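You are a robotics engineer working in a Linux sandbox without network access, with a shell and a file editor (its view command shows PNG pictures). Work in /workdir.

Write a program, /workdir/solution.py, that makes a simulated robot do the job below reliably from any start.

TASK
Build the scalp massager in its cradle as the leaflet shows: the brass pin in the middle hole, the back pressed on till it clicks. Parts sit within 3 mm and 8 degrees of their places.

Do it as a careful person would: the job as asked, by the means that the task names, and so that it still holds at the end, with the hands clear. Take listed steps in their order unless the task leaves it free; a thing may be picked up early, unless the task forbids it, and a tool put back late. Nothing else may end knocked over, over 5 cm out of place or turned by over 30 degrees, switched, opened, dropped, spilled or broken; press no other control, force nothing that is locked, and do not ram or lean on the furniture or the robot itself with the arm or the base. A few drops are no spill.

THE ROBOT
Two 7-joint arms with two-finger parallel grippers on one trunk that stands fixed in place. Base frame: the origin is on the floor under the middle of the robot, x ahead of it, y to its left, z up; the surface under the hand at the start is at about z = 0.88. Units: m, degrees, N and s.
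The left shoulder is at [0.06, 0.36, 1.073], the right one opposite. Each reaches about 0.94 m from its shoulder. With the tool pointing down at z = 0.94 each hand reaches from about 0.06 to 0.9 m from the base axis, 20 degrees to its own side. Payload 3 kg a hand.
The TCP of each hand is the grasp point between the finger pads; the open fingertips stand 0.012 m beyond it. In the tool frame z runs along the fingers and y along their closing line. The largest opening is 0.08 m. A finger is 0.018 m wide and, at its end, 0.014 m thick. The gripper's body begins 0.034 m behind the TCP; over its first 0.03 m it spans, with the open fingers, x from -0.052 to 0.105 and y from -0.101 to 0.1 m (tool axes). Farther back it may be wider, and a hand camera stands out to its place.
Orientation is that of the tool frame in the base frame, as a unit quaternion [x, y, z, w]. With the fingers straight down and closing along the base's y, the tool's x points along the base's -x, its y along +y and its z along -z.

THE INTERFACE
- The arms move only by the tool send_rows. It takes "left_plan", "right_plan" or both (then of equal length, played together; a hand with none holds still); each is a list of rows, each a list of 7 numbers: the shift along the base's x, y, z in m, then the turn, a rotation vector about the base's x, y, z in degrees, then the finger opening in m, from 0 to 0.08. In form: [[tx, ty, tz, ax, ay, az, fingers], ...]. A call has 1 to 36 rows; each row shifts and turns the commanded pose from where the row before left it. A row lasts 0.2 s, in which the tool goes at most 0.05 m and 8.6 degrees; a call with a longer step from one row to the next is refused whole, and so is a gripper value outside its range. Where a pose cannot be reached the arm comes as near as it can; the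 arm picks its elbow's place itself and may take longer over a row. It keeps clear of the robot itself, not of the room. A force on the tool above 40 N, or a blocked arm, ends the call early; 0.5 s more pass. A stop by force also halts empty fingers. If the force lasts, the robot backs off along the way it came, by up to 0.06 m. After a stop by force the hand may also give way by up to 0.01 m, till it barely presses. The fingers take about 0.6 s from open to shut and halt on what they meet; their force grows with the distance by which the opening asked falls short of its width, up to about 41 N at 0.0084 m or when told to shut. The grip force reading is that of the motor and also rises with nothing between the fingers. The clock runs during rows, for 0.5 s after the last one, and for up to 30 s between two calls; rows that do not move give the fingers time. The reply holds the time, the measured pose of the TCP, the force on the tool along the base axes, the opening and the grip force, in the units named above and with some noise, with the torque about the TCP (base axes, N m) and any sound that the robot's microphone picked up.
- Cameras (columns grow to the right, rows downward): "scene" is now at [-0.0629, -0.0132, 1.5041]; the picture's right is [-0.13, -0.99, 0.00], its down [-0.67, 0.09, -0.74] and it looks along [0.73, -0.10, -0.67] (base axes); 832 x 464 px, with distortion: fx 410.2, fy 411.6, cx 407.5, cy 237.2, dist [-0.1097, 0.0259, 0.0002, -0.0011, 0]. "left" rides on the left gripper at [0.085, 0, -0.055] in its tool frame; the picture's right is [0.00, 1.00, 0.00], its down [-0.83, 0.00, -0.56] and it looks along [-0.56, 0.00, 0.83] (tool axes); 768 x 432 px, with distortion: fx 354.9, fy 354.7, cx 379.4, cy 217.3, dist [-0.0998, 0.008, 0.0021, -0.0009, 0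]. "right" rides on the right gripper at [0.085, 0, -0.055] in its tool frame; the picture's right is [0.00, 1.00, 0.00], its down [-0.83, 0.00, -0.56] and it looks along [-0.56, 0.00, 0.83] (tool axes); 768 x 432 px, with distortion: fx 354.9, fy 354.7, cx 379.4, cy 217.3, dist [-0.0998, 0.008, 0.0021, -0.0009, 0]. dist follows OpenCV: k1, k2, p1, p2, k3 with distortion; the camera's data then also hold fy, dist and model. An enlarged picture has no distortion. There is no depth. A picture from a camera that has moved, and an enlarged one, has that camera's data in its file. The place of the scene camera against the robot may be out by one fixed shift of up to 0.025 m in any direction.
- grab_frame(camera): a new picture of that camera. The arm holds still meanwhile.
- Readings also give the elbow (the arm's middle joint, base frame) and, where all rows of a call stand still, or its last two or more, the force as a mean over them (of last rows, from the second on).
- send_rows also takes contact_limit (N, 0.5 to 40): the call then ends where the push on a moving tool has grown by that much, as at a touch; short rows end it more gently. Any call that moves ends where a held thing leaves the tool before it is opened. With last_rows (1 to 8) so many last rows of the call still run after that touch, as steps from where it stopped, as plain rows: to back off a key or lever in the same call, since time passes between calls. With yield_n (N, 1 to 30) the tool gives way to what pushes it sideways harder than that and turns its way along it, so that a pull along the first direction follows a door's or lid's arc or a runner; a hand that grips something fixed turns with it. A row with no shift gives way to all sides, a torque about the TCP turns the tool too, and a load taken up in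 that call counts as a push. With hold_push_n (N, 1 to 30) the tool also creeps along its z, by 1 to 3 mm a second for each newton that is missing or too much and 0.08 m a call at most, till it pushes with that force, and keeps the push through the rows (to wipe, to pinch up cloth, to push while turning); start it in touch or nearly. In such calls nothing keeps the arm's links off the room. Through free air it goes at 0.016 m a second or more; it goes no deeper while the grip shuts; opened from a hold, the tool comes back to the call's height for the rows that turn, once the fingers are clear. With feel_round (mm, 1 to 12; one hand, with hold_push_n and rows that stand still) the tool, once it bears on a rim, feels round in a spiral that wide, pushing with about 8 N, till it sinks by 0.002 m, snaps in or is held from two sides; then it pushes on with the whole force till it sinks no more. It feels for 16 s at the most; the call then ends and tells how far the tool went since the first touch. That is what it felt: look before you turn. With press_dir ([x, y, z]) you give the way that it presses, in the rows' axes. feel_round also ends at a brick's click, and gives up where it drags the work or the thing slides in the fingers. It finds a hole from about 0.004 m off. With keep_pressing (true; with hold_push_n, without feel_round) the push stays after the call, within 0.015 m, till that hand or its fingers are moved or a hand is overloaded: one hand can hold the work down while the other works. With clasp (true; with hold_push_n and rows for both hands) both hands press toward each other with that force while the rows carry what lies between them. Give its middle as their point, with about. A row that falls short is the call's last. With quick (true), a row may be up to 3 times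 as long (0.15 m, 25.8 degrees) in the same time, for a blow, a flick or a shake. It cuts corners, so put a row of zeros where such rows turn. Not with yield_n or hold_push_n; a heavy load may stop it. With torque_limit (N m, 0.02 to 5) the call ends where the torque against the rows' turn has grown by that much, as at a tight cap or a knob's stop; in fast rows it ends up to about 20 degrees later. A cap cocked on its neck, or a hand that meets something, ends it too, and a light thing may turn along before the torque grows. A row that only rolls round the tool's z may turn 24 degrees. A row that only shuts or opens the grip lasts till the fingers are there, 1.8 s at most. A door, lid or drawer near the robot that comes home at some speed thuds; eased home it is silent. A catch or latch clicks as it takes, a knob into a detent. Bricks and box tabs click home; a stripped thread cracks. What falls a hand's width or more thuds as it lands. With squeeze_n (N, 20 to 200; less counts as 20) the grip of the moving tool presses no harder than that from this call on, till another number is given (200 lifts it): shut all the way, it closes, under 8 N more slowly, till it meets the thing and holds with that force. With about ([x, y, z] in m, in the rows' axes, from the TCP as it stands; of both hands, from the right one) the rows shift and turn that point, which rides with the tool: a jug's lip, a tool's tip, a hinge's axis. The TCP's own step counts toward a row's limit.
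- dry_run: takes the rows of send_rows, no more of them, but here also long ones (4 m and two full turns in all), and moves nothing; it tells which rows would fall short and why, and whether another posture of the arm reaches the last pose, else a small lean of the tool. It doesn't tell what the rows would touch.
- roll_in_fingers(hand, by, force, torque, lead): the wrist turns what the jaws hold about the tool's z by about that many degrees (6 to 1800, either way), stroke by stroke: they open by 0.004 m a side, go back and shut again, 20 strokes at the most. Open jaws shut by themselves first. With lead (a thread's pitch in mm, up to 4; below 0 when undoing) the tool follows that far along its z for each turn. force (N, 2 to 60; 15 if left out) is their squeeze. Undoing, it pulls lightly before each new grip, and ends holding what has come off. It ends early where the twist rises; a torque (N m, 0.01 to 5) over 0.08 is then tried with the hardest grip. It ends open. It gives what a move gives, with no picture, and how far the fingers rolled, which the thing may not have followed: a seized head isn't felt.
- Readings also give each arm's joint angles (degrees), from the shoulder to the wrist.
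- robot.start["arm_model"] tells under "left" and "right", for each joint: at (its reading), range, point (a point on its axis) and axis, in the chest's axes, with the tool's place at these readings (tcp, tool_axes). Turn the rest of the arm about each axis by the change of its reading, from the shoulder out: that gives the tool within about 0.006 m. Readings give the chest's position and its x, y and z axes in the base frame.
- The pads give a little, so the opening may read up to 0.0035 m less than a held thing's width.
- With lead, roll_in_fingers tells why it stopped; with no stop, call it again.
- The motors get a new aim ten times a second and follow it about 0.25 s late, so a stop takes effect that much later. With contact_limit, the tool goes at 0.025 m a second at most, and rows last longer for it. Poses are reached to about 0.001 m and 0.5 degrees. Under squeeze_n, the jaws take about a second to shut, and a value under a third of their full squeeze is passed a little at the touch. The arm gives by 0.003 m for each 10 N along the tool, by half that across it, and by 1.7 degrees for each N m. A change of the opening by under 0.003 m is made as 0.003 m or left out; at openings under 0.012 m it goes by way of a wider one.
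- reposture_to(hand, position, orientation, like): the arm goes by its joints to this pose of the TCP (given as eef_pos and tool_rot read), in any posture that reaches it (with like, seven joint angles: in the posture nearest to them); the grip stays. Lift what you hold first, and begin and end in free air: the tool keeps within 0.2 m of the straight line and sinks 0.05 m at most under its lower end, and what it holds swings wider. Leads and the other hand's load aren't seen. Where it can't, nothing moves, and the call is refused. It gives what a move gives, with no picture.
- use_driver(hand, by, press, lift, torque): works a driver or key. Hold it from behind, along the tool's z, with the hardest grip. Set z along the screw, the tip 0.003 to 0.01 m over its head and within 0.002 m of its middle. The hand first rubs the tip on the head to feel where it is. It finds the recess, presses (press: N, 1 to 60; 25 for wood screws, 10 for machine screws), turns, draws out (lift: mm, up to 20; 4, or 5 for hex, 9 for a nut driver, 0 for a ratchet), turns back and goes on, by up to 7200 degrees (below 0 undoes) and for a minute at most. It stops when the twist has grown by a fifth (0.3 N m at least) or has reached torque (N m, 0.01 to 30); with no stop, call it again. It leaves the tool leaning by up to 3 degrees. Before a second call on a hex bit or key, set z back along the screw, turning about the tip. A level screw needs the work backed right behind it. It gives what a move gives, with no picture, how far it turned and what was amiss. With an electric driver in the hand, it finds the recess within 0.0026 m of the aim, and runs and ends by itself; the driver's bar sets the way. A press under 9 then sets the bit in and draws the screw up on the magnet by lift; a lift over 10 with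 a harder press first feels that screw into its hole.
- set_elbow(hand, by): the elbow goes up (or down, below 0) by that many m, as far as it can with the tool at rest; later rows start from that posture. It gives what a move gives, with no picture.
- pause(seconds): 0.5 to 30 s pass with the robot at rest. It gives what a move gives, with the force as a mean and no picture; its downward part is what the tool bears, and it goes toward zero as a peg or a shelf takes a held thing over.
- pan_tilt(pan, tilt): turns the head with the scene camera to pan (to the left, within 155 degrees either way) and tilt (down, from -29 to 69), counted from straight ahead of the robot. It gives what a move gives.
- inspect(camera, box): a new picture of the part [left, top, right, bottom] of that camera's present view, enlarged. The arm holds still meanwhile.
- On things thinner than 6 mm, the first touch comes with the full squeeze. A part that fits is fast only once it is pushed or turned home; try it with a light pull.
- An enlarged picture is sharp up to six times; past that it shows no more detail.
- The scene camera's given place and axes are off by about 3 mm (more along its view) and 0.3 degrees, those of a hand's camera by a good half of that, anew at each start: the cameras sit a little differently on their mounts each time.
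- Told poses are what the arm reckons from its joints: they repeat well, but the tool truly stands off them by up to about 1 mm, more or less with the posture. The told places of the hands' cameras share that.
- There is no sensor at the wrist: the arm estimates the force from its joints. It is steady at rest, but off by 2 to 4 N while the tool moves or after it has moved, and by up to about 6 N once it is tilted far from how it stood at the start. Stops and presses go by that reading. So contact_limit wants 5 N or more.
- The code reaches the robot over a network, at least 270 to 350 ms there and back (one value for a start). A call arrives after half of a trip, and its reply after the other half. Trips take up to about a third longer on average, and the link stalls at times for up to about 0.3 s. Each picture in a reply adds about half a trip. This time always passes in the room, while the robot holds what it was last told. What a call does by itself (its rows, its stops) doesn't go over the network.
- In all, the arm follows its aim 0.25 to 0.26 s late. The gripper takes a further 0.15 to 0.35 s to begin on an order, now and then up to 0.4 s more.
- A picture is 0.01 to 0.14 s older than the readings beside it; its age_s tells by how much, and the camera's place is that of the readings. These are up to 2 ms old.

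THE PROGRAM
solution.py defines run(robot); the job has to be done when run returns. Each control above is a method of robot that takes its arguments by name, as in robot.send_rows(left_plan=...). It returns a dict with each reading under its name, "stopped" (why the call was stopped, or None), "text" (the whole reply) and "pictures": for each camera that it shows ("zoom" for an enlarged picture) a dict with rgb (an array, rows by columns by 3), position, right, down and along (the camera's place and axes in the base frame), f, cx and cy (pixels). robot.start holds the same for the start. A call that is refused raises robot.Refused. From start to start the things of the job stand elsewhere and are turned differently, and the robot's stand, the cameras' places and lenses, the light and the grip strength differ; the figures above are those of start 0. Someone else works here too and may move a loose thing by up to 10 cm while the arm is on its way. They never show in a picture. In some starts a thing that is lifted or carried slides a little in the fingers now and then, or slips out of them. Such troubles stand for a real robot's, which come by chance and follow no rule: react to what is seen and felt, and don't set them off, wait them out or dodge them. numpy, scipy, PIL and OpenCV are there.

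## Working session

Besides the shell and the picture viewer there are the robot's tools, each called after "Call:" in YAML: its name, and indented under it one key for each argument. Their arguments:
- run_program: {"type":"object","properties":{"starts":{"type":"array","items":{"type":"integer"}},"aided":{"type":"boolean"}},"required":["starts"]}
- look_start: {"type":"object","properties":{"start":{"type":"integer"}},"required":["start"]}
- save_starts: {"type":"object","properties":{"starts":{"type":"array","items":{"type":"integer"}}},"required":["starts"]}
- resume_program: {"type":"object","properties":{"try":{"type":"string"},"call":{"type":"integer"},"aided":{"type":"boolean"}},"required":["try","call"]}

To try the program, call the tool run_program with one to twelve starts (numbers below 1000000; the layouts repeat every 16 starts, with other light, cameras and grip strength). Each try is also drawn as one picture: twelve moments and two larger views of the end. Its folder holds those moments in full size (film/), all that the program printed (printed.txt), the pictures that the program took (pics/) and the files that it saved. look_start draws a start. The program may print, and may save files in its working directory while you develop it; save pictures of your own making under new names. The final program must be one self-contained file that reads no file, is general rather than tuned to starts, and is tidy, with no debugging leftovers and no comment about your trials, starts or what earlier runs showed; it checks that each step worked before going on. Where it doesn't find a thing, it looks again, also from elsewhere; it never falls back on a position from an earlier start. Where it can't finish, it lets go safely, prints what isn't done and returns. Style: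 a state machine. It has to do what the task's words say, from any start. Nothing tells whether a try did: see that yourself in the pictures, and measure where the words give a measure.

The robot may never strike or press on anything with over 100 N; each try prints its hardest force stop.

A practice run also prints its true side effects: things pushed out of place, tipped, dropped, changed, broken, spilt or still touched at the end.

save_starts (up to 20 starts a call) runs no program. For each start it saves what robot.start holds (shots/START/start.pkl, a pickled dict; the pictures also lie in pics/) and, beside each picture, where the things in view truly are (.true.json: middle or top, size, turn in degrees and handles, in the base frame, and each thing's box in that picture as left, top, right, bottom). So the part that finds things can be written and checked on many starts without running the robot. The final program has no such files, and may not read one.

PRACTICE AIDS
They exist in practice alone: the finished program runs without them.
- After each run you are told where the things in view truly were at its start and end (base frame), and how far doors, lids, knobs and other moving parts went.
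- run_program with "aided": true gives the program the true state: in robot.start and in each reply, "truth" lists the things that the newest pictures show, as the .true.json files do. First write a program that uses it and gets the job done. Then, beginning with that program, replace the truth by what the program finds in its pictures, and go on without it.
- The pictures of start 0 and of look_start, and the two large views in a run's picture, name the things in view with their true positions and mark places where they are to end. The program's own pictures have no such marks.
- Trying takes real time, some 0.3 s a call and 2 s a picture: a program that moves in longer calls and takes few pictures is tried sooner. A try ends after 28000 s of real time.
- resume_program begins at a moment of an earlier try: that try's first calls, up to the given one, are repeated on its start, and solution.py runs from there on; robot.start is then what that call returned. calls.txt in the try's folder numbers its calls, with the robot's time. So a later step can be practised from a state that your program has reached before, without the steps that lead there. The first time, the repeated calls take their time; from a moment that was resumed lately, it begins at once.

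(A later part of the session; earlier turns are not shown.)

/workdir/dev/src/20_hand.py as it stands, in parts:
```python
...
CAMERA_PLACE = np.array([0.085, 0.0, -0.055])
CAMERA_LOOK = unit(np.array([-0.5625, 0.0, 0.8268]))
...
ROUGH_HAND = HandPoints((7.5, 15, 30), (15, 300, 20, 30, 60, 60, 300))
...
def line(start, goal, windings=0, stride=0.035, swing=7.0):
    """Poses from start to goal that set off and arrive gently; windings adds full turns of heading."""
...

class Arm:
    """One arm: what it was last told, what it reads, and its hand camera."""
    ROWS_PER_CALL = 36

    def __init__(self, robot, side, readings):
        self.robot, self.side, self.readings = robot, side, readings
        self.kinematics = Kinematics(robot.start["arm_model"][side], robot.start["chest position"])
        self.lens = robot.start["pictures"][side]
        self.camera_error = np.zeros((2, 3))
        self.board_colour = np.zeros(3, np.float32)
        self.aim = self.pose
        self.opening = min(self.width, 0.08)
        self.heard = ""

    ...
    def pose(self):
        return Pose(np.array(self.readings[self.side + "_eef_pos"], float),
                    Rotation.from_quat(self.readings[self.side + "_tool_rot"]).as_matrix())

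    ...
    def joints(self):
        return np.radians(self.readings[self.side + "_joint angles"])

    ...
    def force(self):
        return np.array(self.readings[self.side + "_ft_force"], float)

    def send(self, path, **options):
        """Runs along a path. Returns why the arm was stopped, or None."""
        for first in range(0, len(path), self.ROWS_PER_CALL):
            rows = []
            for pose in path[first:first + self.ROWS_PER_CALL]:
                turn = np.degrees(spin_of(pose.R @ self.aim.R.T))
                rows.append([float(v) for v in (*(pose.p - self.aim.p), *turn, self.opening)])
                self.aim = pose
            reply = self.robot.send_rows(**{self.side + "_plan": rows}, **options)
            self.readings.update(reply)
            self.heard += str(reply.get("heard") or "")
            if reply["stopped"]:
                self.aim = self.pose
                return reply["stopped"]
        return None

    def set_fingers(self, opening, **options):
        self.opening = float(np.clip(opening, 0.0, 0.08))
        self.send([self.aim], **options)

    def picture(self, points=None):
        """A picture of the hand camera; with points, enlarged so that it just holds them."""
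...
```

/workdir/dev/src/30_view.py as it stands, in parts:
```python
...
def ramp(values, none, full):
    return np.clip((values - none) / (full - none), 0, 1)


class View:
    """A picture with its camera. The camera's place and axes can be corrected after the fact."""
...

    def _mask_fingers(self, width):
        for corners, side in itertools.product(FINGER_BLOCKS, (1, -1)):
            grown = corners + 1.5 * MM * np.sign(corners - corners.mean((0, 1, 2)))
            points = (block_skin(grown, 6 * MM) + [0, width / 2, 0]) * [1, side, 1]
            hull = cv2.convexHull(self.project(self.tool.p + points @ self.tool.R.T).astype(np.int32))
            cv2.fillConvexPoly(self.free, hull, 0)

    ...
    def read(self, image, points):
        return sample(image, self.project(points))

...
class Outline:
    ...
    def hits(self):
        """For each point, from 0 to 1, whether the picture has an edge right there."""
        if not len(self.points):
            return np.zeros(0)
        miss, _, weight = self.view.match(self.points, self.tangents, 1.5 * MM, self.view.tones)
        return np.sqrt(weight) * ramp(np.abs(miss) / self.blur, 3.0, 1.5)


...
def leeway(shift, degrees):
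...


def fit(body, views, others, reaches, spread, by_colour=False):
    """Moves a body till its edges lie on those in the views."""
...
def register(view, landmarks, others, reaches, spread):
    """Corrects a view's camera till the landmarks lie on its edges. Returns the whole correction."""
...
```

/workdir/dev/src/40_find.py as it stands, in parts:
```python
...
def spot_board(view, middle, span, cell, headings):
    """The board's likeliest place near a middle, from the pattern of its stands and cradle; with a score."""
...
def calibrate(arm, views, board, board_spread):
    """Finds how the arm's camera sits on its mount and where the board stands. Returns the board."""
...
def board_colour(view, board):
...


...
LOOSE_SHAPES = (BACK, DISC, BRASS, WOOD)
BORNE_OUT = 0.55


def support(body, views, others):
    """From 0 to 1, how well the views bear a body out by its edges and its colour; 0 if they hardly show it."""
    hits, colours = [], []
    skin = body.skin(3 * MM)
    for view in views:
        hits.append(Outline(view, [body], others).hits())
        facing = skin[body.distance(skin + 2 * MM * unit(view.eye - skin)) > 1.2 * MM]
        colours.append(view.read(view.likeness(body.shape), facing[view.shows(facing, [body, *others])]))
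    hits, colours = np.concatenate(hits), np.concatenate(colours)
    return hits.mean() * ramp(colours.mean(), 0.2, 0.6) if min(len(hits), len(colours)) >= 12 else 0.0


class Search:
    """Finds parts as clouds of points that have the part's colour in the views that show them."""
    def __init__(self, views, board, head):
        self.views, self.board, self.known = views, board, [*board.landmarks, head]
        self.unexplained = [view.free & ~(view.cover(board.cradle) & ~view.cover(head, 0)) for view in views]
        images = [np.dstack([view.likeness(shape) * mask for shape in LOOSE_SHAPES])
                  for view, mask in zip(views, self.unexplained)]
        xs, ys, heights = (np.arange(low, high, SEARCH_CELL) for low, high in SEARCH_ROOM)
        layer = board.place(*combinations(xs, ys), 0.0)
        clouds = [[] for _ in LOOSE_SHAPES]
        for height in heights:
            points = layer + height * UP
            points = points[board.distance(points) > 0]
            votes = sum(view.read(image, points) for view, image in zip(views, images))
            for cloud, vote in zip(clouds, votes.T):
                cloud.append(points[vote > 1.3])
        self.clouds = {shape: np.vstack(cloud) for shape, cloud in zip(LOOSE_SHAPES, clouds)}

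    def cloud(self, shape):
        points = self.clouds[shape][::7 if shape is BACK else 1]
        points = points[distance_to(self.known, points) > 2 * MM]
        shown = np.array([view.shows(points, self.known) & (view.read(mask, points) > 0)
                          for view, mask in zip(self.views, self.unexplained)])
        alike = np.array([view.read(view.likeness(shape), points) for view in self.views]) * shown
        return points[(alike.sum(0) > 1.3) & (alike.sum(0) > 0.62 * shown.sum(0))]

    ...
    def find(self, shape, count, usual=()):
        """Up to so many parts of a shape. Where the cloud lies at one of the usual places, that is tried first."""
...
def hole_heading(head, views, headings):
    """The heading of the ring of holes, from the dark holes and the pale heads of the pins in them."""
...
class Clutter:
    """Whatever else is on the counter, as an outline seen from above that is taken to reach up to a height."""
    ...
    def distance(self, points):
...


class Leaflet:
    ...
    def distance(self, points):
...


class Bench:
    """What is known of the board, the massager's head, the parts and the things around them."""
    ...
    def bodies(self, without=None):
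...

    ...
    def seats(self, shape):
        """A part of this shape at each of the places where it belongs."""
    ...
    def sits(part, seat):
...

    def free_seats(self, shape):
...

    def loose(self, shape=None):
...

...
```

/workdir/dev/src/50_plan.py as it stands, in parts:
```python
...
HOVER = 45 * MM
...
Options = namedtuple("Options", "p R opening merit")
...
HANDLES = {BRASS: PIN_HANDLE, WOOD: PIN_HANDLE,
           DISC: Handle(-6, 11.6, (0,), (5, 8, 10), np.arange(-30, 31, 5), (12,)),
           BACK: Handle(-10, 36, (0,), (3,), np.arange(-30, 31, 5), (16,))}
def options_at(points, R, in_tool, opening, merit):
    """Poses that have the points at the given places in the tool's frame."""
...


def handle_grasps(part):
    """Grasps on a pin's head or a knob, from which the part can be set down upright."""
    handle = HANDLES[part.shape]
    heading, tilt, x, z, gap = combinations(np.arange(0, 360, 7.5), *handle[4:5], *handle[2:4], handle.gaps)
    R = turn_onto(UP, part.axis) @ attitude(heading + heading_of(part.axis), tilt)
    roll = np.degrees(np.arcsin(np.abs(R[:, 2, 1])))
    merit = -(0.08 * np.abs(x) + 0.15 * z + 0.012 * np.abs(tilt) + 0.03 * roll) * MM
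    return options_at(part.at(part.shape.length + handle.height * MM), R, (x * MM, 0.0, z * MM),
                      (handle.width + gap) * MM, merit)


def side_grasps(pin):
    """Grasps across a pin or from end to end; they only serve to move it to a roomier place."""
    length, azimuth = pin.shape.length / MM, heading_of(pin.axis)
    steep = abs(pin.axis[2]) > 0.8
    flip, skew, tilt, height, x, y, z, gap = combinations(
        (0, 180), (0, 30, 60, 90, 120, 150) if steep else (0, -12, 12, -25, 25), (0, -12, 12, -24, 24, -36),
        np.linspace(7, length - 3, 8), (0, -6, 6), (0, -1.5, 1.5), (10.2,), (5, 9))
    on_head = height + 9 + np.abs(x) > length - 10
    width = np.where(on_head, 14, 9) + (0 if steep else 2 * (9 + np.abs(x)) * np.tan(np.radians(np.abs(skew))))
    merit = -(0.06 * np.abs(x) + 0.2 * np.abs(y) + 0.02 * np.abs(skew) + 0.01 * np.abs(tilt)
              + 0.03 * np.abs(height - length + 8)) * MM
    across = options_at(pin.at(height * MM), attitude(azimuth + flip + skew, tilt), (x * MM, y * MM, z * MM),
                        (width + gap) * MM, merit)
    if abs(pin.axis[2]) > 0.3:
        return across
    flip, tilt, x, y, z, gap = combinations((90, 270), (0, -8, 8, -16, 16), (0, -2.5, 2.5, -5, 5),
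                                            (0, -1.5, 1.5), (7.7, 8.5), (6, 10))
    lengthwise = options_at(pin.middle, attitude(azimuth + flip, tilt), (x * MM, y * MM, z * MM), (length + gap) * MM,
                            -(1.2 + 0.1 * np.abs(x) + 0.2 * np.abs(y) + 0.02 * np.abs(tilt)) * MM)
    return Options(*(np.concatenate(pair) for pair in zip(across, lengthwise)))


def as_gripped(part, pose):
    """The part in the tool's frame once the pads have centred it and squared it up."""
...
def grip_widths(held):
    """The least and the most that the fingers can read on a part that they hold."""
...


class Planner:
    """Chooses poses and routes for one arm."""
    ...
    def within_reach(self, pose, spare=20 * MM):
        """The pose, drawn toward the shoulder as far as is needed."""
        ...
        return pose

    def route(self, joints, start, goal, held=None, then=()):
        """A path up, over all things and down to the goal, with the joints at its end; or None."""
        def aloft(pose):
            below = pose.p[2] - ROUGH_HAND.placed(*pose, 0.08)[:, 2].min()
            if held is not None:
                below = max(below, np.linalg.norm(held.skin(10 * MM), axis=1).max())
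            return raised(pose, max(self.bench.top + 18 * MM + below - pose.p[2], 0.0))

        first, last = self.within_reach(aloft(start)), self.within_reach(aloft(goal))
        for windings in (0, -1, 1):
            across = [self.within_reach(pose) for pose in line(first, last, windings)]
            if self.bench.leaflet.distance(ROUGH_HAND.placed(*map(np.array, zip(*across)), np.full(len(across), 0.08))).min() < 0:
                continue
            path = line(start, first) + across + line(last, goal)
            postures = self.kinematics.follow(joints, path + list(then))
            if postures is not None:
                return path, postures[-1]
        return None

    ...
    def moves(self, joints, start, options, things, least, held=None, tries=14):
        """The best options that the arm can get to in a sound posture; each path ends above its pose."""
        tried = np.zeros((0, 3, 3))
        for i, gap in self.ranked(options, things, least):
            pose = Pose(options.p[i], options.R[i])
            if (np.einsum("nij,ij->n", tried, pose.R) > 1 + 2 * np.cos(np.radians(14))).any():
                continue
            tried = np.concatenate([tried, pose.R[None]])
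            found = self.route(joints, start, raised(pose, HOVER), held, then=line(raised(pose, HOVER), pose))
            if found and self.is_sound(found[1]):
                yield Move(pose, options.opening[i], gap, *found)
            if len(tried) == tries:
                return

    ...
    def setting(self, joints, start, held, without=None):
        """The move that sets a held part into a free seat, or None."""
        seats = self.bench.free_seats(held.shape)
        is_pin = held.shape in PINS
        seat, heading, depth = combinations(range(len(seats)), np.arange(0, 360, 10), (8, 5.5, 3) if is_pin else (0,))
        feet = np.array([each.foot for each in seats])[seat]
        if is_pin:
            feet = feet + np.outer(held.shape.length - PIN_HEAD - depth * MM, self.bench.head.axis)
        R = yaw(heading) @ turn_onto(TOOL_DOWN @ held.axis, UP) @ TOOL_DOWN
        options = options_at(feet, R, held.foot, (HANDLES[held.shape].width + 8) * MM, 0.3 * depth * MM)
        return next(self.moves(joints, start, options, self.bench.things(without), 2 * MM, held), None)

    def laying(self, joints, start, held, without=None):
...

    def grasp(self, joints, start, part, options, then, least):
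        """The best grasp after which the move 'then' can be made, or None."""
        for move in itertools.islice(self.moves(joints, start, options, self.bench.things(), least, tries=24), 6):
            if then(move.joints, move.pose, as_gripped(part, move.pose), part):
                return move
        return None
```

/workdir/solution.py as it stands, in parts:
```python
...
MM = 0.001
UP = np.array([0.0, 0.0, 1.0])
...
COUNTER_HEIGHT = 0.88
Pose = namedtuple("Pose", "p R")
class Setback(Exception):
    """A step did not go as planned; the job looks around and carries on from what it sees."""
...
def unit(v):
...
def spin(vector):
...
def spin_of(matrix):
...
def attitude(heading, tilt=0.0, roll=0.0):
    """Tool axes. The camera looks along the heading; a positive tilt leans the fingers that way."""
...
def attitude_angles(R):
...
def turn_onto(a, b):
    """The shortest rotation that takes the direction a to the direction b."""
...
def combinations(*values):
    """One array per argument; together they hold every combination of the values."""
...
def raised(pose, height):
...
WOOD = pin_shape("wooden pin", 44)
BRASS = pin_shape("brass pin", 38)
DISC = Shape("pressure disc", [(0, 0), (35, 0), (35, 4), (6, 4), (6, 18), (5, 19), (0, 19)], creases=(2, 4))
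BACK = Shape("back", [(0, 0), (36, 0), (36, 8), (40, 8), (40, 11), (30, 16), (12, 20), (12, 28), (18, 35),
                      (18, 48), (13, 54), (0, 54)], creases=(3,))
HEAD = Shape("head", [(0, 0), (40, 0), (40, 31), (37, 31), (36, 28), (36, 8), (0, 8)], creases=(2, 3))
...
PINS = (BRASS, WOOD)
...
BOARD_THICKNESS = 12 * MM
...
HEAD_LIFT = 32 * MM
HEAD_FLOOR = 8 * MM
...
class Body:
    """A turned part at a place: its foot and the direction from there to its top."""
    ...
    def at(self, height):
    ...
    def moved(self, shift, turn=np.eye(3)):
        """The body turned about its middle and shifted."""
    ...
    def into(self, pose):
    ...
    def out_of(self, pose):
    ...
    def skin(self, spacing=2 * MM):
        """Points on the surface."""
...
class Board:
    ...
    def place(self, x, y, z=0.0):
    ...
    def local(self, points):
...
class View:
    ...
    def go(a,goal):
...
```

```bash
cd /workdir/dev && python3 - <<'EOF'
s=open('src/50_plan.py').read()
s=s.replace('''    heading, tilt, x, z, gap = combinations(np.arange(0, 360, 7.5), *handle[4:5], *handle[2:4], handle.gaps)
''','''    heading, tilt, x, z, gap = combinations(np.arange(0, 360, 7.5), handle.tilts, handle.sideways, handle.depths, handle.gaps)
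''')
s=s.replace('''    roll = np.degrees(np.arcsin(np.abs(R[:, 2, 1])))
    merit = -(0.08 * np.abs(x) + 0.15 * z + 0.012 * np.abs(tilt) + 0.03 * roll) * MM''','''    merit = -(0.08 * np.abs(x) + 0.15 * z + 0.012 * np.abs(tilt) + 2.0 * np.abs(R[:, 2, 1])) * MM''')
s=s.replace("0.2 * np.abs(y) + 0.02 * np.abs(skew) + 0.01","0.2 * np.abs(y) + 0.06 * np.abs(skew) * (not steep) + 0.01")
s=s.replace('''    flip, tilt, x, y, z, gap = combinations((90, 270), (0, -8, 8, -16, 16), (0, -2.5, 2.5, -5, 5),
                                            (0, -1.5, 1.5), (7.7, 8.5), (6, 10))
    lengthwise = options_at(pin.middle, attitude(azimuth + flip, tilt), (x * MM, y * MM, z * MM), (length + gap) * MM,
                            -(1.2 + 0.1 * np.abs(x) + 0.2 * np.abs(y) + 0.02 * np.abs(tilt)) * MM)''','''    flip, skew, tilt, x, y, z, gap = combinations((90, 270), (0, -5, 5, -10, 10, -15, 15), (0, -8, 8, -16, 16),
                                                  np.arange(-6, 6.1, 1.5), (0, -1.5, 1.5), (7.7,), (6, 10))
    keep = np.abs(x) + length / 2 * np.sin(np.radians(np.abs(skew))) < 9
    merit = -(1.2 + 0.1 * np.abs(x) + 0.2 * np.abs(y) + 0.06 * np.abs(skew) + 0.02 * np.abs(tilt) + 100 * ~keep) * MM
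    lengthwise = options_at(pin.middle, attitude(azimuth + flip + skew, tilt), (x * MM, y * MM, z * MM),
                            (length + gap) * MM, merit)
    lengthwise = Options(*(field[keep] for field in lengthwise))''').replace(" + 100 * ~keep","")
s=s.replace('''        options = options_at(feet, R, held.foot, (HANDLES[held.shape].width + 8) * MM, 0.3 * depth * MM)
''','''        options = options_at(feet, R, held.foot, (HANDLES[held.shape].width + 8) * MM,
                             (0.3 * depth + 0.2 * likeness_of_turns(R, start.R)) * MM)
''')
s=s.replace('''            if (np.einsum("nij,ij->n", tried, pose.R) > 1 + 2 * np.cos(np.radians(14))).any():''','''            if (likeness_of_turns(tried, pose.R) > np.cos(np.radians(14))).any():''')
s=s.replace('''def handle_grasps(part):''','''def likeness_of_turns(many, one):
    """The cosine of the angle between each of many rotations and another."""
    return (np.einsum("nij,ij->n", many, one) - 1) / 2


def handle_grasps(part):''')
s=s.replace('''    def grasp(self, joints, start, part, options, then, least):
        """The best grasp after which the move 'then' can be made, or None."""
''','''    def grasp(self, joints, start, part, options, then, least, failed=()):
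        """The best grasp after which the move 'then' can be made, or None. Grasps like failed ones come last."""
        options.merit[:] += 0.1 * MM * likeness_of_turns(options.R, start.R)
        for pose in failed:
            near = np.linalg.norm(options.p - pose.p, axis=1) < 8 * MM
            options.merit[near & (likeness_of_turns(options.R, pose.R) > np.cos(np.radians(11)))] -= 3 * MM
''')
s=s.replace("    def route(self, joints, start, goal, held=None, then=()):\n","    def route(self, joints, start, goal, held=None, then=()):\n")
open('src/50_plan.py','w').write(s)

s=open('src/40_find.py').read()
s=s.replace('''    """From 0 to 1, how well the views bear a body out by its edges and its colour; 0 if they hardly show it."""''','''    """From 0 to 1, how well the views bear a body out by its edges and its colour."""''')
s=s.replace('''    return hits.mean() * ramp(colours.mean(), 0.2, 0.6) if min(len(hits), len(colours)) >= 12 else 0.0''','''    return hits.mean() * ramp(colours.mean(), 0.2, 0.6) if min(len(hits), len(colours)) >= 12 else HIDDEN''')
s=s.replace("BORNE_OUT = 0.55\n","BORNE_OUT = 0.55\nHIDDEN = -1.0\n")
s=s.replace('''        self.views, self.board, self.known = views, board, [*board.landmarks, head]
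''','''        self.views, self.board, self.head, self.known = views, board, head, [*board.landmarks, head]
''')
s=s.replace('''        points = self.clouds[shape][::7 if shape is BACK else 1]
''','''        points = self.clouds[shape]
        if shape is BACK:
            points = points[np.linalg.norm((points - self.head.foot)[:, :2], axis=1) > HEAD.radius][::7]
''')
open('src/40_find.py','w').write(s)

s=open('src/30_view.py').read()
s=s.replace('''    def _mask_fingers(self, width):''','''    def into_tool(self):
        """From now on the view works in the tool's frame."""
        self.eye, self.axes = (self.eye - self.tool.p) @ self.tool.R, self.axes @ self.tool.R

    def _mask_fingers(self, width):''')
open('src/30_view.py','w').write(s)

s=open('src/20_hand.py').read()
s=s.replace('''        for first in range(0, len(path), self.ROWS_PER_CALL):
            rows = []
            for pose in path[first:first + self.ROWS_PER_CALL]:''','''        path = in_short_steps(self.aim, path)
        for first in range(0, len(path), self.ROWS_PER_CALL):
            rows = []
            for pose in path[first:first + self.ROWS_PER_CALL]:''')
s=s.replace('''class Arm:''','''def in_short_steps(start, path):
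    """The path with poses put in where a step would be too long for a row."""
    poses = []
    for before, after in zip([start, *path], path):
        shift, turn = after.p - before.p, spin_of(after.R @ before.R.T)
        count = int(max(np.linalg.norm(shift) / 0.048, np.degrees(np.linalg.norm(turn)) / 8.3)) + 1
        poses += [Pose(before.p + shift * k / count, spin(turn * k / count) @ before.R) for k in range(1, count + 1)]
    return poses


class Arm:''')
s=s.replace('''    def set_fingers(self, opening, **options):''','''    def go(self, path):
        """Runs along a path through free air and comes to rest."""
        stop = self.send([*path, path[-1]])
        if stop:
            raise Setback(f"the {self.side} arm was stopped on its way ({stop})")

    def creep(self, goal, careful, limit=6.0):
        """Goes straight to a goal, slowest over the last stretch, and stops at a touch. Returns what is left."""
        way = goal.p - self.aim.p
        length = np.linalg.norm(way)
        left = np.append(np.arange(careful, length, 4 * MM)[::-1], np.arange(0, min(careful, length), 1.5 * MM)[::-1])
        stop = self.send([Pose(goal.p - way * rest / length, goal.R) for rest in left] + [goal], contact_limit=limit)
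        return max(unit(way) @ (goal.p - self.pose.p), 0.0) if stop else 0.0

    def holds(self, held):
        low, high = grip_widths(held)
        return low < self.width < high

    def set_fingers(self, opening, **options):''')
open('src/20_hand.py','w').write(s)
EOF
cat > src/60_job.py <<'EOF'


# ---------------------------------------------------------------------------------- the job

STEPS = (BRASS, WOOD, DISC, BACK)
COUNTS = {BRASS: 1, WOOD: 6, DISC: 1, BACK: 1}

# The camera's place over the board in m, then the tool's heading and tilt; mirrored for the right arm.
SURVEY_VIEWS = [((-0.20, 0.03, 0.27), 0, 0), ((0.00, 0.24, 0.27), -90, -10), ((0.07, 0.08, 0.29), 180, -34),
                ((-0.02, -0.11, 0.29), 170, -34), ((-0.11, 0.08, 0.29), 180, -34)]
MORE_VIEWS = [((-0.22, 0.20, 0.27), -150, -34), ((0.10, 0.22, 0.24), -120, -20), ((-0.21, -0.10, 0.28), -30, -25),
              ((0.00, 0.00, 0.22), -45, -30), ((-0.08, 0.14, 0.20), -45, -25)]


class Job:
    """The state machine. Each state is a method that returns the next state, or None at the end."""
    MOST_SETBACKS = 20
    MOST_SHIFTS = 20

    def __init__(self, robot):
        self.robot = robot
        readings = dict(robot.start)
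        self.arms = {side: Arm(robot, side, readings) for side in ("left", "right")}
        self.arm = self.arms["left"]
        self.board = self.bench = None
        self.part = self.move = self.held = self.after_pick = None
        self.passed = set()
        self.clicked = False
        self.failed_grasps = []
        self.setbacks = self.shifts = self.vain_looks = 0

    def run(self):
        state = self.find_board
        while state is not None:
            try:
                LOG('>', state.__name__)
                state = state()
            except (Setback, self.robot.Refused) as trouble:
                print(f"Setback: {trouble}")
                self.setbacks += 1
                if state == self.give_up:
                    return
                state = self.recover if self.setbacks <= self.MOST_SETBACKS else self.give_up

    # ------------------------------------------------------------------ helpers

    @property
    def planner(self):
        return Planner(self.arm, self.bench)

    def travel(self, arm, goal, held=None):
        planner = Planner(arm, self.bench)
        found = planner.route(arm.joints, arm.aim, planner.within_reach(goal), held)
        if found is not None:
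            arm.go(found[0])
        return found is not None

    def park(self, arm):
        rest = Pose(arm.kinematics.shoulder + [0.30, 0.0, 0.13], attitude(0))
        if np.linalg.norm(arm.aim.p - rest.p) > 0.01 and not self.travel(arm, rest):
            self.unwind(arm)
        arm.set_fingers(0.08)

    def unwind(self, arm):
        """Takes the arm back to the pose and posture that it had at the start."""
        start = self.robot.start
        arm.go(line(arm.aim, Planner(arm, self.bench).within_reach(raised(arm.aim, max(1.1 - arm.aim.p[2], 0.0)))))
        arm.readings.update(self.robot.reposture_to(
            hand=arm.side, position=list(start[arm.side + "_eef_pos"]), orientation=list(start[arm.side + "_tool_rot"]),
            like=list(start[arm.side + "_joint angles"])))
        arm.aim = arm.pose

    def take_views(self, places):
        arm, views = self.arm, []
        mirror = np.sign(arm.kinematics.shoulder[1])
        for (x, y, z), heading, tilt in places:
            R = attitude(self.board.heading + mirror * heading, tilt)
            if self.travel(arm, Pose(self.board.place(x, mirror * y, z) - R @ CAMERA_PLACE, R)):
                if arm.opening < 0.08:
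                    arm.set_fingers(0.08)
                views.append(arm.picture())
        if len(views) < 3:
            self.unwind(arm)
            raise Setback("the hand could not get to the places to look from")
        return views

    def switch_to(self, arm):
        self.park(self.arm)
        self.arm = arm
        return self.survey

    @property
    def other_arm(self):
        return next(arm for arm in self.arms.values() if arm is not self.arm)

    def step(self):
        """The shape whose turn it is. A step that was checked and is now covered by a later part stays done."""
        bench = self.bench
        on_head = [part for part in bench.parts if part not in bench.loose() or part in bench.strays()]
        covers = max((STEPS.index(part.shape) for part in on_head if part.shape not in PINS), default=0)
        for index, shape in enumerate(STEPS[:-1]):
            if bench.free_seats(shape) and not (index < covers and shape in self.passed):
                self.passed -= set(STEPS[index:])
                return shape
            self.passed.add(shape)
        return BACK

    def look_at_held(self):
        """The held part in the tool's frame, as the hand's camera sees it."""
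        arm, held = self.arm, self.held
        if not arm.holds(held):
            raise Setback(f"the {held.shape.name} is no longer in the fingers")
        frame = held.out_of(arm.pose).skin(10 * MM)
        view = arm.picture(np.vstack([frame + 14 * MM * way for way in np.vstack([np.eye(3), -np.eye(3)])]))
        view.into_tool()
        others = [body.into(view.tool) for body in self.bench.bodies()]
        seen = fit(held, [view], others, (2.5, 2, 1.5, 1, 0.8), leeway(np.array([1.0, 0.7, 1.0]) * MM, (1.5, 4, 1.5)))
        score = support(seen, [view], others)
        LOG('held', round(score, 2), np.round((seen.foot - held.foot) / MM, 1), np.round((seen.top - held.top) / MM, 1))
        if score > 0.7:
            return seen
        results = [(score, seen)]
        grip = np.array([0.0, 0.0, 5 * MM])
        for slide, degrees in itertools.product((0, -5 * MM, 5 * MM), (0, -12, 12, -25, 25, -40, 40)):
            turn = spin([0.0, np.radians(degrees), 0.0])
            guess = Body(held.shape, grip + turn @ (held.foot - grip) + slide * held.axis, turn @ held.axis)
            spread = leeway(np.array([4.0, 0.7, 4.0]) * MM, (2, 10, 2))
            guess = fit(guess, [view], others, (5, 4, 3, 2), spread, by_colour=True)
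            guess = fit(guess, [view], others, (2, 1.5, 1, 0.8), spread)
            results.append((support(guess, [view], others) - 0.05, guess))
        score, seen = max(results, key=lambda result: result[0])
        LOG('held again', round(score, 2), np.round((seen.foot - held.foot) / MM, 1), np.round((seen.top - held.top) / MM, 1))
        return seen if score > 0.4 else None

    def look_at_head(self):
        """Looks into the head, finds it and its holes anew and checks the parts that should sit in it."""
        arm, bench = self.arm, self.bench
        now = attitude_angles(arm.aim.R)[0]
        for heading in (now, now - 60, now + 60, now + 180):
            R = attitude(heading, -14)
            eye = bench.head.at(HEAD_FLOOR + (0.04 if self.part.shape is BACK else 0.0)) - 0.17 * R @ CAMERA_LOOK
            if self.travel(arm, Pose(eye - R @ CAMERA_PLACE, R), self.held):
                break
        else:
            raise Setback("the hand could not get above the head")
        if self.held is None:
            arm.set_fingers(0.08)
        view = arm.picture()
        inside = [part for part in bench.parts if part not in bench.loose()]
        carried = [] if self.held is None else [self.held.out_of(arm.pose)]
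        shift = register(view, bench.board.landmarks, [bench.head, *bench.parts, *carried], (3, 2, 1.5, 1.5), leeway(1.5 * MM, 0.02))
        LOG('view shift', np.round(shift[:3] / MM, 1))
        bench.head = fit(bench.head, [view], [bench.board.cradle, *inside, *carried], (3, 2, 1.5, 1.2),
                         leeway(np.array([2.0, 2.0, 0.1]) * MM, 0.2))
        if all(part.shape in PINS for part in inside + carried):
            bench.heading = hole_heading(bench.head, [view], bench.heading + np.arange(-12, 12.1, 0.5))
        LOG('head', np.round(bench.board.local(bench.head.foot) / MM, 1), bench.heading)
        for part in inside:
            seat = min(bench.seats(part.shape), key=lambda seat: np.linalg.norm(seat.foot - part.foot))
            others = bench.bodies(without=part) + carried
            seen = fit(seat, [view], others, (2, 1.5, 1.2), leeway(0.7 * MM, 1.0))
            score = support(seen, [view], others)
            LOG(' ', part.shape.name, round(score, 2), np.round((seen.top - seat.top) / MM, 1))
            if score != HIDDEN and (score < 0.45 or not bench.sits(seen, seat)):
                raise Setback(f"a {part.shape.name} does not show in its place")
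            bench.parts[bench.parts.index(part)] = seat

    # ------------------------------------------------------------------ states

    def find_board(self):
        """Takes the hands out of the way and looks for the board with the head's camera."""
        middle = np.array([0.65, 0.0, COUNTER_HEIGHT + BOARD_THICKNESS])
        for arm in self.arms.values():
            self.park(arm)
        for head_pose in (None, (0, 45), (25, 45), (-25, 45), (0, 62), (0, 28)):
            if head_pose is not None:
                self.robot.pan_tilt(pan=head_pose[0], tilt=head_pose[1])
            view = View(self.robot.grab_frame(camera="scene")["pictures"]["scene"])
            score, board = spot_board(view, middle, 0.45, 4 * MM, range(-45, 46, 3))
            if score > 0.36:
                self.board = board
                return self.survey
        print("The parts board is not in sight.")
        return self.give_up

    def survey(self):
        """Looks at the board from several sides and finds every part afresh."""
        arm, board = self.arm, self.board
        views = self.take_views(SURVEY_VIEWS + MORE_VIEWS[:5 * (self.vain_looks > 0)])
        if self.bench is None:
            score, board = max((spot_board(view, board.middle, 0.05, 2 * MM, board.heading + np.arange(-5, 6))
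                                for view in views[2:]), key=lambda result: result[0])
            if score < 0.36:
                self.board = None
                raise Setback("the hand's camera does not show the board")
        sideways = 10 * MM if self.bench is None else 1.5 * MM
        self.board = board = calibrate(arm, views, board, leeway((sideways, sideways, 0.7 * MM), (1e-3, 1e-3, 3)))
        arm.board_colour = np.median([board_colour(view, board) for view in views], 0)
        head = fit(Body(HEAD, board.middle + HEAD_LIFT * UP), views, board.landmarks, (3, 2, 1.5, 1.5),
                   leeway(np.array([2.0, 2.0, 0.3]) * MM, 0.5))
        bench = Bench(board, None, head, hole_heading(head, views, np.arange(-5, 65, 0.5)), [])
        search = Search(views, board, head)
        bench.parts += search.find(BACK, 1) or search.find(BACK, 1, bench.seats(BACK) if DISC in self.passed else ())
        bench.parts += search.find(DISC, 1, bench.seats(DISC))
        for shape in PINS:
            standing = [Body(shape, stand.foot) for stand in board.stands]
            in_holes = [Body(shape, seat.top - shape.length * seat.axis, seat.axis)
                        for seat in bench.seats(BRASS) + bench.seats(WOOD)]
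            bench.parts += search.find(shape, COUNTS[shape], in_holes + standing)
        bench.clutter = Clutter(views, board, bench.parts)
        self.bench = bench
        LOG('board', np.round(board.middle / MM, 1), 'camera', np.round(arm.camera_error[0] / MM, 1), len(bench.parts))
        return self.choose

    def choose(self):
        """Picks the part to take next and the grasp for it."""
        bench, arm, shape = self.bench, self.arm, self.step()
        if shape is BACK and self.clicked:
            return self.finish
        strays = bench.strays()
        wanted = strays or bench.loose(shape) or [part for part in bench.parts if part.shape is shape is BACK]
        if not wanted:
            print(f"No {shape.name} is in sight; looking again.")
            self.vain_looks += 1
            if self.vain_looks > 3:
                return self.give_up
            return self.survey if self.vain_looks == 1 else self.switch_to(self.other_arm)
        wanted.sort(key=lambda part: (-round(part.axis[2]), np.linalg.norm(part.middle - bench.head.foot)))
        due = [part for part in wanted if part.shape is shape and len(strays) < 2]
        near = [part for part in bench.loose() if part not in wanted
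                and min(np.linalg.norm(part.middle - each.middle) for each in wanted) < 0.07]
        for least, parts, purpose in [(1.8, due, self.set_in), (1.8, wanted, self.lay_down), (0.7, due, self.set_in),
                                      (0.7, wanted, self.lay_down), (1.5, near, self.lay_down),
                                      (-0.7, wanted, self.lay_down)]:
            if purpose == self.lay_down and self.shifts >= self.MOST_SHIFTS:
                continue
            for part, arm in itertools.product(parts, (self.arm, self.other_arm)):
                if arm is not self.arm and part.shape in PINS and least > 1:
                    continue
                planner = Planner(arm, bench)
                then = planner.setting if purpose == self.set_in else planner.laying
                options = side_grasps(part) if purpose == self.lay_down and part.shape in PINS else handle_grasps(part)
                move = planner.grasp(arm.joints, arm.aim, part, options, then, least * MM, self.failed_grasps)
                if move is not None:
                    if arm is not self.arm:
                        return self.switch_to(arm)
                    self.part, self.move, self.after_pick, self.vain_looks = part, move, purpose, 0
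                    LOG('take', part.shape.name, np.round(bench.board.local(part.middle) / MM), purpose.__name__,
                        np.round(attitude_angles(move.pose.R)), round(move.opening / MM), round(move.clearance / MM, 1),
                        np.round(np.degrees(move.joints)))
                    return self.pick
        print(f"The {wanted[0].shape.name} lies where neither hand can take it.")
        return self.give_up

    def pick(self):
        """Checks from just above that the part is still there, takes it and lifts it."""
        arm, bench, part, move = self.arm, self.bench, self.part, self.move
        arm.opening = move.opening
        arm.go(move.path)
        view = arm.picture()
        others = bench.bodies(without=part)
        seen = fit(part, [view], others, (2.5, 2, 1.5, 1.2), leeway(np.array([1.5, 1.5, 0.2]) * MM, 1.0))
        score = support(seen, [view], others)
        shift = (seen.distance(move.pose.p) * 0 + seen.middle - part.middle) * [1, 1, 0] * (score != HIDDEN)
        LOG('hover', round(score, 2), np.round(shift / MM, 1), 'lag', np.round((arm.pose.p - arm.aim.p) / MM, 1))
        if score != HIDDEN and (score < 0.35 or np.linalg.norm(shift) > 3.5 * MM):
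            self.failed_grasps.append(move.pose)
            raise Setback(f"the {part.shape.name} is not where it was seen")
        self.failed_grasps.append(move.pose)
        goal = Pose(move.pose.p + shift, move.pose.R)
        arm.go([raised(goal, HOVER)])
        left = arm.creep(goal, 25 * MM)
        LOG('down', round(left / MM, 1), 'lag', np.round((arm.pose.p - goal.p) / MM, 1), np.round(arm.force, 1))
        if left > 2.0 * MM:
            raise Setback(f"the fingers met something above the {part.shape.name}")
        held = as_gripped(part.moved(shift), arm.pose)
        arm.set_fingers(0.0, squeeze_n=200 if part.shape is BACK else 30)
        LOG('width', arm.width)
        if not arm.holds(held):
            arm.set_fingers(move.opening)
            raise Setback(f"the fingers did not close on the {part.shape.name}")
        self.held = held
        bench.parts.remove(part)
        if arm.creep(raised(goal, HOVER), 0.0, limit=15.0) > 0 or not arm.holds(held):
            raise Setback(f"the {part.shape.name} did not come up")
        self.failed_grasps.pop()
        return self.after_pick

    def hover_with_part(self, plan):
        """Carries the held part to just above where a plan puts it. Gives the move, fitted to how it is held."""
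        arm = self.arm
        for _ in range(4):
            move = plan(arm.joints, arm.aim, self.held)
            if move is None:
                return None
            arm.go(move.path)
            planned, seen = self.held, self.look_at_held()
            if seen is None:
                return move if plan.__name__ == "laying" else None
            self.held = seen
            if max(np.linalg.norm(seen.foot - planned.foot), np.linalg.norm(seen.top - planned.top)) < 3 * MM:
                target = planned.out_of(move.pose)
                R = turn_onto(move.pose.R @ seen.axis, target.axis) @ move.pose.R
                pose = Pose(target.foot - R @ seen.foot, R)
                arm.go(line(arm.aim, raised(pose, HOVER)))
                return move._replace(pose=pose)
        return None

    def let_go(self, opening):
        arm = self.arm
        arm.set_fingers(opening)
        self.held = None
        arm.creep(raised(arm.aim, HOVER), 0.0, limit=15.0)

    def set_in(self):
        """Lowers the held part into its seat."""
        arm, bench, shape = self.arm, self.bench, self.held.shape
        for _ in range(3):
            move = self.hover_with_part(self.planner.setting)
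            if move is None:
                break
            LOG('set', np.round(attitude_angles(move.pose.R)), round(move.clearance / MM, 1), np.round(np.degrees(arm.joints)),
                'lag', np.round((arm.pose.p - arm.aim.p) / MM, 1))
            goal = move.pose if shape in PINS else raised(move.pose, -0.5 * MM)
            left = arm.creep(goal, (12 if shape in PINS else 17) * MM)
            if not arm.holds(self.held):
                raise Setback(f"the {shape.name} is no longer in the fingers")
            placed = self.held.out_of(arm.pose)
            seat = min(bench.free_seats(shape), key=lambda seat: np.linalg.norm((seat.foot - placed.foot)[:2]))
            LOG('in', round(left / MM, 1), 'lag', np.round((arm.pose.p - goal.p) / MM, 1), np.round(arm.force, 1))
            PROBE(self, placed, seat)
            sunk = (bench.head.at(HEAD_FLOOR) - placed.foot)[2] > 2.5 * MM
            if left < (4.0 if shape is BACK else 2.5) * MM or shape in PINS and sunk:
                self.part, self.move = seat, move
                return self.press if shape is BACK else self.release
            print(f"The {shape.name} met something {left / MM:.0f} mm short of its goal; looking again.")
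            arm.creep(raised(move.pose, HOVER), 0.0, limit=15.0)
            self.look_at_head()
        return self.lay_down

    def release(self):
        """Lets the part go and checks that it sits in its place."""
        self.let_go(self.move.opening)
        self.bench.parts.append(self.part)
        self.look_at_head()
        return self.choose

    def press(self):
        """Presses the back straight down, a little harder each time, till it clicks."""
        arm = self.arm
        arm.go([raised(arm.aim, 2 * MM)])
        arm.heard, unloaded = "", arm.force[2]
        for _ in range(20):
            stop = arm.send([raised(arm.aim, -k * 0.5 * MM) for k in (1, 2, 2, 2)])
            LOG('press', np.round(arm.force, 1), round(arm.pose.p[2] / MM, 1), arm.heard, stop)
            self.clicked = "snap" in arm.heard or "click" in arm.heard
            if self.clicked or stop or arm.force[2] - unloaded > 33:
                break
        arm.go([arm.pose])
        if not self.clicked:
            self.let_go(self.move.opening)
            raise Setback("the back did not click")
        return self.release

    def lay_down(self):
        """Lays the held part on a roomy bit of the board, to take it afresh from there."""
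        self.shifts += 1
        move = self.hover_with_part(self.planner.laying)
        if move is None:
            print(f"There is no room to lay the {self.held.shape.name} down.")
            return self.give_up
        left = self.arm.creep(move.pose, 8 * MM)
        LOG('laid', round(left / MM, 1), np.round(self.bench.board.local(move.pose.p) / MM), np.round(attitude_angles(move.pose.R)))
        self.let_go(move.opening)
        return self.survey

    def recover(self):
        """Gets the hand out of whatever it is in, and goes on from what is there."""
        arm = self.arm
        if self.held is not None and arm.width < 4 * MM:
            self.held = None
        if self.board is None:
            return self.find_board
        if arm.aim.p[2] < self.board.height + 0.1:
            arm.creep(self.planner.within_reach(raised(arm.aim, HOVER), 3 * MM), 0.0, limit=20.0)
        return self.survey if self.held is None else self.lay_down

    def finish(self):
        self.park(self.arm)
        print("The massager is built and its back has clicked home.")
        return None

    def give_up(self):
        """Says what is left to do, sets down what the hand holds and takes the hand away."""
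        first = STEPS.index(self.step()) if self.bench else 0
        print("Not done: " + ", ".join(shape.name for shape in STEPS[first:]) + ".")
        if self.held is not None:
            self.arm.creep(raised(self.arm.aim, self.board.counter - self.arm.aim.p[2]), 0.15)
            self.let_go(self.arm.width + 8 * MM)
        self.park(self.arm)
        return None


def PROBE(job, placed, seat):
    pass


def run(robot):
    Job(robot).run()
EOF
python3 - <<'EOF'
s=open('/workdir/dev/src/50_plan.py').read()
s=s.replace('''        def aloft(pose):
''','''        top = COUNTER_HEIGHT + 0.15 if self.bench is None else self.bench.top

        def aloft(pose):
''').replace("max(self.bench.top + 18 * MM","max(top + 18 * MM")
s=s.replace('''            if self.bench.leaflet.distance(ROUGH_HAND.placed(*map(np.array, zip(*across)), np.full(len(across), 0.08))).min() < 0:
                continue
''','''            if self.bench and min(self.bench.leaflet.distance(ROUGH_HAND.placed(*pose, 0.08)).min() for pose in across) < 0:
                continue
''')
open('/workdir/dev/src/50_plan.py','w').write(s)
EOF
cat > probe.py <<'EOF'


_run = run
def run(robot):
    """development wrapper: logs go to a file, the truth is only compared with"""
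    import pickle, traceback
    global LOG, PROBE
    np.set_printoptions(suppress=True, linewidth=200)
    f=open('log.txt','w'); last={}
    def LOG(*w): print(round(last.get('t',0),1),last.get('n',0),*w,file=f,flush=True)
    class Tap:
        start=robot.start; Refused=robot.Refused
        def __getattr__(s,n):
            def g(**k):
                r=getattr(robot,n)(**k); last['n']=last.get('n',0)+1; last['t']=r.get('t',last.get('t',0))
                if r.get('stopped') or r.get('heard'): LOG('   !!',r.get('stopped'),r.get('heard'))
                if r.get('truth'): last['truth']=r['truth']
                return r
            return g
    tap=Tap()
    def PROBE(job,placed,seat):
        if 'truth' not in last: return
        tap.grab_frame(camera=job.arm.side); T=last['truth']
        t=min([x for x in T if x['name'].endswith(placed.shape.name)],key=lambda x:np.linalg.norm(x['centre']-placed.middle),default=None)
        h=[x for x in T if x['name']=='massager head']
        if t and h: LOG('   TRUE part-est',np.round((t['centre']-placed.middle)/MM,1),'tilt',t['tilt'],'head-est',np.round((h[0]['centre']-job.bench.head.middle)/MM,1),h[0]['yaw'],'est part-seat',np.round((placed.foot-seat.foot)/MM,1))
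    import builtins
    globals()['print']=lambda *a,**k: (builtins.print(*a,**k), None if k else LOG('PRINT',*a))
    _run(tap)
EOF
cat > mk.sh <<'EOF'
#!/bin/bash
cd /workdir && cat dev/src/*.py dev/probe.py > solution.py && python3 -c "import solution" && python3 -m pyflakes solution.py 2>/dev/null | head
EOF
chmod +x mk.sh; ./mk.sh; wc -l ../solution.py
```

```text
1641 ../solution.py
```

Call:
run_program:
  starts: [12]
  aided: true

```text
start 12: the program ran to its end; ended at 690 s after 265 calls; force stops 0; side effects: none; picture: runs/012_start12/film.png
truly, at the start (base frame, m): brass pin middle [0.655, 0.155, 0.911], turned -90.0 degrees; wooden pin middle [0.555, 0.203, 0.897], turned -18.0 degrees; wooden pin middle [0.595, 0.155, 0.914], turned -90.0 degrees; wooden pin middle [0.655, 0.21, 0.914], turned -90.0 degrees; wooden pin middle [0.715, 0.21, 0.914], turned -90.0 degrees; wooden pin middle [0.715, 0.155, 0.914], turned -90.0 degrees; wooden pin middle [0.775, 0.21, 0.914], turned -90.0 degrees; pressure disc middle [0.583, 0.089, 0.901], turned -158.0 degrees; massager back middle [0.745, -0.095, 0.919], turned -90.0 degrees; kitchen scale tare button middle [0.506, 0.307, 0.899], slid to -0.0 (shut 0.0, open 0.002); kitchen scale middle [0.59, 0.365, 0.889], turned -88.0 degrees; saucepan middle [0.653, -0.271, 0.922], turned -175.0 degrees; massager head middle [0.685, 0.045, 0.939], turned -90.0 degrees
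truly, at the end (base frame, m): pressure disc middle [0.686, 0.046, 0.951], turned -160.0 degrees; massager back middle [0.686, 0.045, 0.974], turned -87.0 degrees; kitchen scale tare button middle [0.506, 0.307, 0.899], slid to -0.0 (shut 0.0, open 0.002); kitchen scale middle [0.59, 0.365, 0.889], turned -88.0 degrees; steel bowl middle [0.625, -0.515, 0.906], turned -90.0 degrees; plastic jar middle [0.755, 0.538, 1.188], turned -90.0 degrees; saucepan middle [0.653, -0.271, 0.922], turned -175.0 degrees
truly, parts that move: kitchen scale tare button slides from 0 (shut) to 2 (open) mm: -0 at the start, -0 to -0 on the way, -0 at the end
Setback: the left arm was stopped on its way (stopped in row 12 (left hand): the held thing left the tool; the commanded pose is now the measured one)
Setback: the left arm was stopped on its way (stopped in row 36 (left hand): the held thing left the tool; the commanded pose is now the measured one)
The massager is built and its back has clicked home.
```

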